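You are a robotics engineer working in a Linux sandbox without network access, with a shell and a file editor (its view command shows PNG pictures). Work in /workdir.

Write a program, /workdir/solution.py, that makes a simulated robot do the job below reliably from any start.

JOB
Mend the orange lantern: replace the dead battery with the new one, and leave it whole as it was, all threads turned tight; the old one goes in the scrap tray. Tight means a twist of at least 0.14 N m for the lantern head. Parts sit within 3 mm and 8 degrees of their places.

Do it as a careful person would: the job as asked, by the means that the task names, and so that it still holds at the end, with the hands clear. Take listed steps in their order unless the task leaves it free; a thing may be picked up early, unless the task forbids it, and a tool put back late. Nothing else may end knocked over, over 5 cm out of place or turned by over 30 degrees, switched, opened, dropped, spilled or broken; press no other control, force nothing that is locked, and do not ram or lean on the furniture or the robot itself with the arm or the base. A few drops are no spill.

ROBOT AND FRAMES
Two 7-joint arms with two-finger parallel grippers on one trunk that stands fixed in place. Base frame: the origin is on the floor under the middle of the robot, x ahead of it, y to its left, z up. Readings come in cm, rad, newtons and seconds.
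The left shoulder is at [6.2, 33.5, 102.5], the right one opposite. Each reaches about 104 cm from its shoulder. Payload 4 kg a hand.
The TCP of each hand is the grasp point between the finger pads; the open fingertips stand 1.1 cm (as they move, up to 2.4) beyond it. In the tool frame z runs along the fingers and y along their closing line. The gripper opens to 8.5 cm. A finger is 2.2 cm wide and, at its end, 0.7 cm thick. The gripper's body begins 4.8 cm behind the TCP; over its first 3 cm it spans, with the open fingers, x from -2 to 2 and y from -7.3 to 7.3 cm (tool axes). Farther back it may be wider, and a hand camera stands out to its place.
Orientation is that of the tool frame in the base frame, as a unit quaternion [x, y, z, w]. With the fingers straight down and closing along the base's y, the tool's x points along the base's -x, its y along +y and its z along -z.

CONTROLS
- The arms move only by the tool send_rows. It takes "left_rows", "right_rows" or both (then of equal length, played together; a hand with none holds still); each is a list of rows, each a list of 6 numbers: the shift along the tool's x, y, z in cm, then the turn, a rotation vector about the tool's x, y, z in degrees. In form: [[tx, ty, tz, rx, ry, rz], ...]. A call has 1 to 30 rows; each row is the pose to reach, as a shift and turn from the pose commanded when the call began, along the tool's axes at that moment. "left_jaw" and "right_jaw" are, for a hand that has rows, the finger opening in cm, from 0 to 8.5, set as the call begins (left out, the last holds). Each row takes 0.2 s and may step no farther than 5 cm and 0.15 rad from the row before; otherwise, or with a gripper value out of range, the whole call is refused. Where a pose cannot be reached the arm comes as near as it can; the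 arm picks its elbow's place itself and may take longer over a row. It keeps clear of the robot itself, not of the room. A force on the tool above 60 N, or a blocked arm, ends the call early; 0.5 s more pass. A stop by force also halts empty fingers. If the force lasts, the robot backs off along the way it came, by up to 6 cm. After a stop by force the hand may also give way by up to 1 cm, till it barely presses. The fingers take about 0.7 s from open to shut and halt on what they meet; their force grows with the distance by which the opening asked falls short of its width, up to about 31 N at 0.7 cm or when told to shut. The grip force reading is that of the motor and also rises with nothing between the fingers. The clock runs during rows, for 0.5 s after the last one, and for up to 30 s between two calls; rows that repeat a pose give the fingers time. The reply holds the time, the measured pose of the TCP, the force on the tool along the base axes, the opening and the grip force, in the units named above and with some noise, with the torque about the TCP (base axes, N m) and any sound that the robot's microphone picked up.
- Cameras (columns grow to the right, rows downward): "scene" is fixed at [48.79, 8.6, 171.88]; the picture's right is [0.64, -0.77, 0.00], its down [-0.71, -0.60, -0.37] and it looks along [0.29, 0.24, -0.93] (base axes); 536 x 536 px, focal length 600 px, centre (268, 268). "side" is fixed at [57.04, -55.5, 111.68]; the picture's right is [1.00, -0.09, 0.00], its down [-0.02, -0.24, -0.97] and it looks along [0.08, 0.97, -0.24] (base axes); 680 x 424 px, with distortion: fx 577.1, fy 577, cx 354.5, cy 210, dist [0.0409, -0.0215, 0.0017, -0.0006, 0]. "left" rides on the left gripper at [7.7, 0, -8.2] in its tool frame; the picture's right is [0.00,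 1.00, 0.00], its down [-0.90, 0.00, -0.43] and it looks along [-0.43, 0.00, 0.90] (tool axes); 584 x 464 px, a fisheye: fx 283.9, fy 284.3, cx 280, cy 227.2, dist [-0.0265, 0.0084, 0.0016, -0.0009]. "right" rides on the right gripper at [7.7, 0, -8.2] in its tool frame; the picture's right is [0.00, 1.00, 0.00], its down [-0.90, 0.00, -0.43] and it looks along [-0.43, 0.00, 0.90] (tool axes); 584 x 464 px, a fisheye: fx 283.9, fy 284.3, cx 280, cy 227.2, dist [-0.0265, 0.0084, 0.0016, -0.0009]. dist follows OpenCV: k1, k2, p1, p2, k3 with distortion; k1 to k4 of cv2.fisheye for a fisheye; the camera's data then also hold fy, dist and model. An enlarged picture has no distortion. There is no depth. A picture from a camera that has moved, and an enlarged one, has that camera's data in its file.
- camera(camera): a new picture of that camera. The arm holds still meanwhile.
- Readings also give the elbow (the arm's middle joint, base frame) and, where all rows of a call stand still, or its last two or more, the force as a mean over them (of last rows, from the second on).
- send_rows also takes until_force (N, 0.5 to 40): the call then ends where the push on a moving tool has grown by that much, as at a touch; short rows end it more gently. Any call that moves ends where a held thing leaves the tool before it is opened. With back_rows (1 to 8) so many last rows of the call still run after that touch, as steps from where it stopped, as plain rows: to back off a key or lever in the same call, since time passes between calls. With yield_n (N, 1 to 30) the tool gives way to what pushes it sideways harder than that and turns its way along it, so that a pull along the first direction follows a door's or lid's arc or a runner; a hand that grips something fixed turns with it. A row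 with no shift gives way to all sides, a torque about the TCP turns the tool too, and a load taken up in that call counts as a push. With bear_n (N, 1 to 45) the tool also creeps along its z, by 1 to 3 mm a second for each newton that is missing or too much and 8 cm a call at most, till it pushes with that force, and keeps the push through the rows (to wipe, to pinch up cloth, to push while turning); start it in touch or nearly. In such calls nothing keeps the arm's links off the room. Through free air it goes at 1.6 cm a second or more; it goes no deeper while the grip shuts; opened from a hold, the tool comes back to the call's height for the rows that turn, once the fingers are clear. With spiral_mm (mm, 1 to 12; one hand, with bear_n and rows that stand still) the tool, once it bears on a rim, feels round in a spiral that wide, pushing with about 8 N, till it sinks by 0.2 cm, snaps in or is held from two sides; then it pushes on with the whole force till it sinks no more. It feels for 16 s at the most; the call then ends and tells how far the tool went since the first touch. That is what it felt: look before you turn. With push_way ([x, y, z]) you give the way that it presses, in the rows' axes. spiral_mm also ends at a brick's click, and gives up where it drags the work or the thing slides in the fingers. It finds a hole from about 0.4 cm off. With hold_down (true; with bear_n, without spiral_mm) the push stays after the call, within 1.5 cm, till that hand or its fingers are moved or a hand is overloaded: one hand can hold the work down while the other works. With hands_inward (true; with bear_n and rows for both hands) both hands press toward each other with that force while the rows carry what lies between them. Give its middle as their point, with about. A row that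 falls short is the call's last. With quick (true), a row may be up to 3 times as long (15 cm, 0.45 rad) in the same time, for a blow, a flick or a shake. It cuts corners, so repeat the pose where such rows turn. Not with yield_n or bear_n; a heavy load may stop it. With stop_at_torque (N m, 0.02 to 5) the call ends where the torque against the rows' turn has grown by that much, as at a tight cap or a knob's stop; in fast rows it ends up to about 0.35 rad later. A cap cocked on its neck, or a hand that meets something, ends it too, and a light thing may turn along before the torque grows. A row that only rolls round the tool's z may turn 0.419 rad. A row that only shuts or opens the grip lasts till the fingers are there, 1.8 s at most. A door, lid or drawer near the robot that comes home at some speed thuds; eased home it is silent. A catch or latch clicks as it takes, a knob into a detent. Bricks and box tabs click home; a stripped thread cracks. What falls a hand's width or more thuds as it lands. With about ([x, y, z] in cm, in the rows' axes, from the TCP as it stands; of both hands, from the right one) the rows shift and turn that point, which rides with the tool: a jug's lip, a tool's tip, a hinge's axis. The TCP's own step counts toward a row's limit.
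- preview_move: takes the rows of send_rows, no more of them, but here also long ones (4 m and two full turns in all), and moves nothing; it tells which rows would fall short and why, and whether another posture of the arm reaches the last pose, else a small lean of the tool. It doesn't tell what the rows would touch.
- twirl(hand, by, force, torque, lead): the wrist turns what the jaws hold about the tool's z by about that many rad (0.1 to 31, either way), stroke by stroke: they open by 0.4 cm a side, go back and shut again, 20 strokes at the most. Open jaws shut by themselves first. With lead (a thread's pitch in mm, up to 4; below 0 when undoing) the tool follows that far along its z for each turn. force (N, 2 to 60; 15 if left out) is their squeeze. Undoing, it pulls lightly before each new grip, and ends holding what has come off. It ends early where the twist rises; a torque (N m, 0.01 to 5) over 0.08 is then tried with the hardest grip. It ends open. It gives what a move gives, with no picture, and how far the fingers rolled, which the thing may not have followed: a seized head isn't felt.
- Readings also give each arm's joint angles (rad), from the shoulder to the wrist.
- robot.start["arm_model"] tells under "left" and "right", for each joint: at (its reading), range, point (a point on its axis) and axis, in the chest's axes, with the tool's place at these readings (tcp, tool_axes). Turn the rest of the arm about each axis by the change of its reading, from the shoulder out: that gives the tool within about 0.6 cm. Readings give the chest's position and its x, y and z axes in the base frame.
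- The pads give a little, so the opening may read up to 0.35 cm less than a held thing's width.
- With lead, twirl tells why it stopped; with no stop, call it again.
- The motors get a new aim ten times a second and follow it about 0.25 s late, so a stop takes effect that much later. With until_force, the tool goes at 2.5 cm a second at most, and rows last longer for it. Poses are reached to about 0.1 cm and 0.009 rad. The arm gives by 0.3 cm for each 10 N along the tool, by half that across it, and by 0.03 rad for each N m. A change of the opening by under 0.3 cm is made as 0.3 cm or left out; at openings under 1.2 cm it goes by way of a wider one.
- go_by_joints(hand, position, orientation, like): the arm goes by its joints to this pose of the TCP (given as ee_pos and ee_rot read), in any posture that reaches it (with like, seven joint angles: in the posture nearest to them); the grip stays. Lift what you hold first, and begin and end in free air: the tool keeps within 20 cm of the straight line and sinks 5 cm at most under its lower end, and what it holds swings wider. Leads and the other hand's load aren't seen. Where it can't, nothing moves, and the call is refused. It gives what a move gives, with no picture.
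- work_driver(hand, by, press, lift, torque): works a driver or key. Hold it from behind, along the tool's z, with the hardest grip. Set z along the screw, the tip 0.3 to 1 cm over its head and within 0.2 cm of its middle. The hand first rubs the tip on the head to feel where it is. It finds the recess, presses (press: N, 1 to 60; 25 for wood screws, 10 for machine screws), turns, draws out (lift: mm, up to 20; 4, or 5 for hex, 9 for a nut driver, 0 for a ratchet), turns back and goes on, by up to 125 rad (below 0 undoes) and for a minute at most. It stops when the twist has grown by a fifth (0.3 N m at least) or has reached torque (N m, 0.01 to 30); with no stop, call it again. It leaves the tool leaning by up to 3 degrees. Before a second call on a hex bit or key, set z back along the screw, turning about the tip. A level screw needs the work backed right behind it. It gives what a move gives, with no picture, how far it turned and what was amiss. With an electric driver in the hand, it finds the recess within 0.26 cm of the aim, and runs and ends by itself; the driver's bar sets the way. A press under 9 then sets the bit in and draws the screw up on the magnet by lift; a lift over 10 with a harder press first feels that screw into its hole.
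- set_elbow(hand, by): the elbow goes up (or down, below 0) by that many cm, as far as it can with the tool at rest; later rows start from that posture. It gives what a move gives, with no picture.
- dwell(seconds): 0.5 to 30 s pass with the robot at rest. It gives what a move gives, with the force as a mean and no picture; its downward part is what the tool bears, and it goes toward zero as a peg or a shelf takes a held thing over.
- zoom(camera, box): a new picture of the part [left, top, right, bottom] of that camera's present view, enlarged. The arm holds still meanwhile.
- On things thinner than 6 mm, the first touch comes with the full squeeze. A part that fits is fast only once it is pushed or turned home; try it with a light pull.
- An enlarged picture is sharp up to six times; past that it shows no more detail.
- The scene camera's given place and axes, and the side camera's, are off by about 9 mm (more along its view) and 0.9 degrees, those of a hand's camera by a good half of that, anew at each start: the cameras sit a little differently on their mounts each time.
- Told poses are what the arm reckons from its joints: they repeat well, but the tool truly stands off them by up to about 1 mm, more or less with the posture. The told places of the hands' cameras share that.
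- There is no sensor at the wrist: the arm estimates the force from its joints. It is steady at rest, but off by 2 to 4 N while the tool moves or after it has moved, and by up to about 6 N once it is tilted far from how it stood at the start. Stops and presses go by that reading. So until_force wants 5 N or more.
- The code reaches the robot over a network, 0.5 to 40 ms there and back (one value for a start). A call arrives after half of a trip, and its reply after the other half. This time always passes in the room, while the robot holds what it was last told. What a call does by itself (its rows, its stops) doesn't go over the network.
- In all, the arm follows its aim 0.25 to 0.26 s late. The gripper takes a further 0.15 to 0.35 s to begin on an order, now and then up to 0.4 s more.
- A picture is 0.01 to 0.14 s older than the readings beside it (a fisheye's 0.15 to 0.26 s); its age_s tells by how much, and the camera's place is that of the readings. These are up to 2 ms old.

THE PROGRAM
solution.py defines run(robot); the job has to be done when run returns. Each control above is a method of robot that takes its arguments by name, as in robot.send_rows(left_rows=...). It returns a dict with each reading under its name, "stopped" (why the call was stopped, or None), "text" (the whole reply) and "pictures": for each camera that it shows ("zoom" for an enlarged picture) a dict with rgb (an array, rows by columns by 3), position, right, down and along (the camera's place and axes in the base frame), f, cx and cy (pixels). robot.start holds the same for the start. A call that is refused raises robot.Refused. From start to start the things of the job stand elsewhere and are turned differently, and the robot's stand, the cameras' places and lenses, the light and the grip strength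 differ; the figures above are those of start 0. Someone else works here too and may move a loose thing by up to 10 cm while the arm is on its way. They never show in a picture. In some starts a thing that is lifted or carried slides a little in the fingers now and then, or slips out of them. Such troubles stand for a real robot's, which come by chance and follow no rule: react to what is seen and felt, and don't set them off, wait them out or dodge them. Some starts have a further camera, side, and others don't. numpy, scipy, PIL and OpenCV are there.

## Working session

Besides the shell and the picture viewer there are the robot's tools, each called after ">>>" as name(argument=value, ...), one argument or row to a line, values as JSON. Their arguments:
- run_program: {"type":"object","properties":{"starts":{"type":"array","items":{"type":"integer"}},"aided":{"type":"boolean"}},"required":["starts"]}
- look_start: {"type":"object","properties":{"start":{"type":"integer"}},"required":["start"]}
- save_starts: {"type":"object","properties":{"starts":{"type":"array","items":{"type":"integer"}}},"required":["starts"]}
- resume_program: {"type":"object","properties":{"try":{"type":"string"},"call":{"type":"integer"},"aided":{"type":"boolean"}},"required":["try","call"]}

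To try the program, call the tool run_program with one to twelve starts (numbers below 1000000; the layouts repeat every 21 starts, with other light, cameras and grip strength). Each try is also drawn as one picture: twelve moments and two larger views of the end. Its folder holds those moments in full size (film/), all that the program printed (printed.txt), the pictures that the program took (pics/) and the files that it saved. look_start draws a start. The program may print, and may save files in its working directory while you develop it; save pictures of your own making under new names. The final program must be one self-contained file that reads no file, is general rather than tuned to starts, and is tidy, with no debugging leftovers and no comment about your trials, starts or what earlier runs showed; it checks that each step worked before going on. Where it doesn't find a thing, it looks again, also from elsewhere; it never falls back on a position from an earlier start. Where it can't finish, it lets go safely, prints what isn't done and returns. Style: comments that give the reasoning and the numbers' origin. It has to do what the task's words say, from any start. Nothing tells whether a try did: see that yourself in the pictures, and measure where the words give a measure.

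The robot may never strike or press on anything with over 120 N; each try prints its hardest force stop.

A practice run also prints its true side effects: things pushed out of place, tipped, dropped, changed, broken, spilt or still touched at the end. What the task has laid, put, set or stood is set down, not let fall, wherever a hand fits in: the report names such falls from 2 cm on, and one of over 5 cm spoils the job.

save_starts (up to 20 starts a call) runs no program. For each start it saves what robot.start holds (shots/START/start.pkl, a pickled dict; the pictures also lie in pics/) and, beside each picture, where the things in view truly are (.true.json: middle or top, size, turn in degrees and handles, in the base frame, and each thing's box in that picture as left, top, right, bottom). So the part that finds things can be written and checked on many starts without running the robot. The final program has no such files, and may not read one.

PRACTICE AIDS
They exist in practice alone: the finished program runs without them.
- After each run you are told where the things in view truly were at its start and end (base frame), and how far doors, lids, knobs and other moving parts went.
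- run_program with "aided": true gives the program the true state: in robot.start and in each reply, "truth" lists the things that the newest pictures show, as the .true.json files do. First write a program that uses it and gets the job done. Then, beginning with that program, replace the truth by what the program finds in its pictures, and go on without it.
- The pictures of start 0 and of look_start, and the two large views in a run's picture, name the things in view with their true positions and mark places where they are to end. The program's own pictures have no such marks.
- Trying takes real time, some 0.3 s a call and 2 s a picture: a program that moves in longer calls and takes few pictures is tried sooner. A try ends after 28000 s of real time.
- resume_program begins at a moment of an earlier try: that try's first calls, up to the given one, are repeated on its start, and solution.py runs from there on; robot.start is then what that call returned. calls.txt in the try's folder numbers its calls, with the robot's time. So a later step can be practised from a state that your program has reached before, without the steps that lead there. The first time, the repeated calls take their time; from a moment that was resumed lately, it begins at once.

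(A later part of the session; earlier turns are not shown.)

View /workdir/runs/002_start0/poster.png

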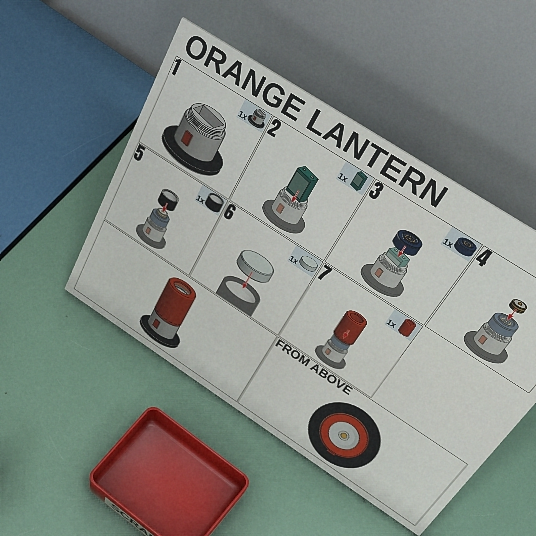

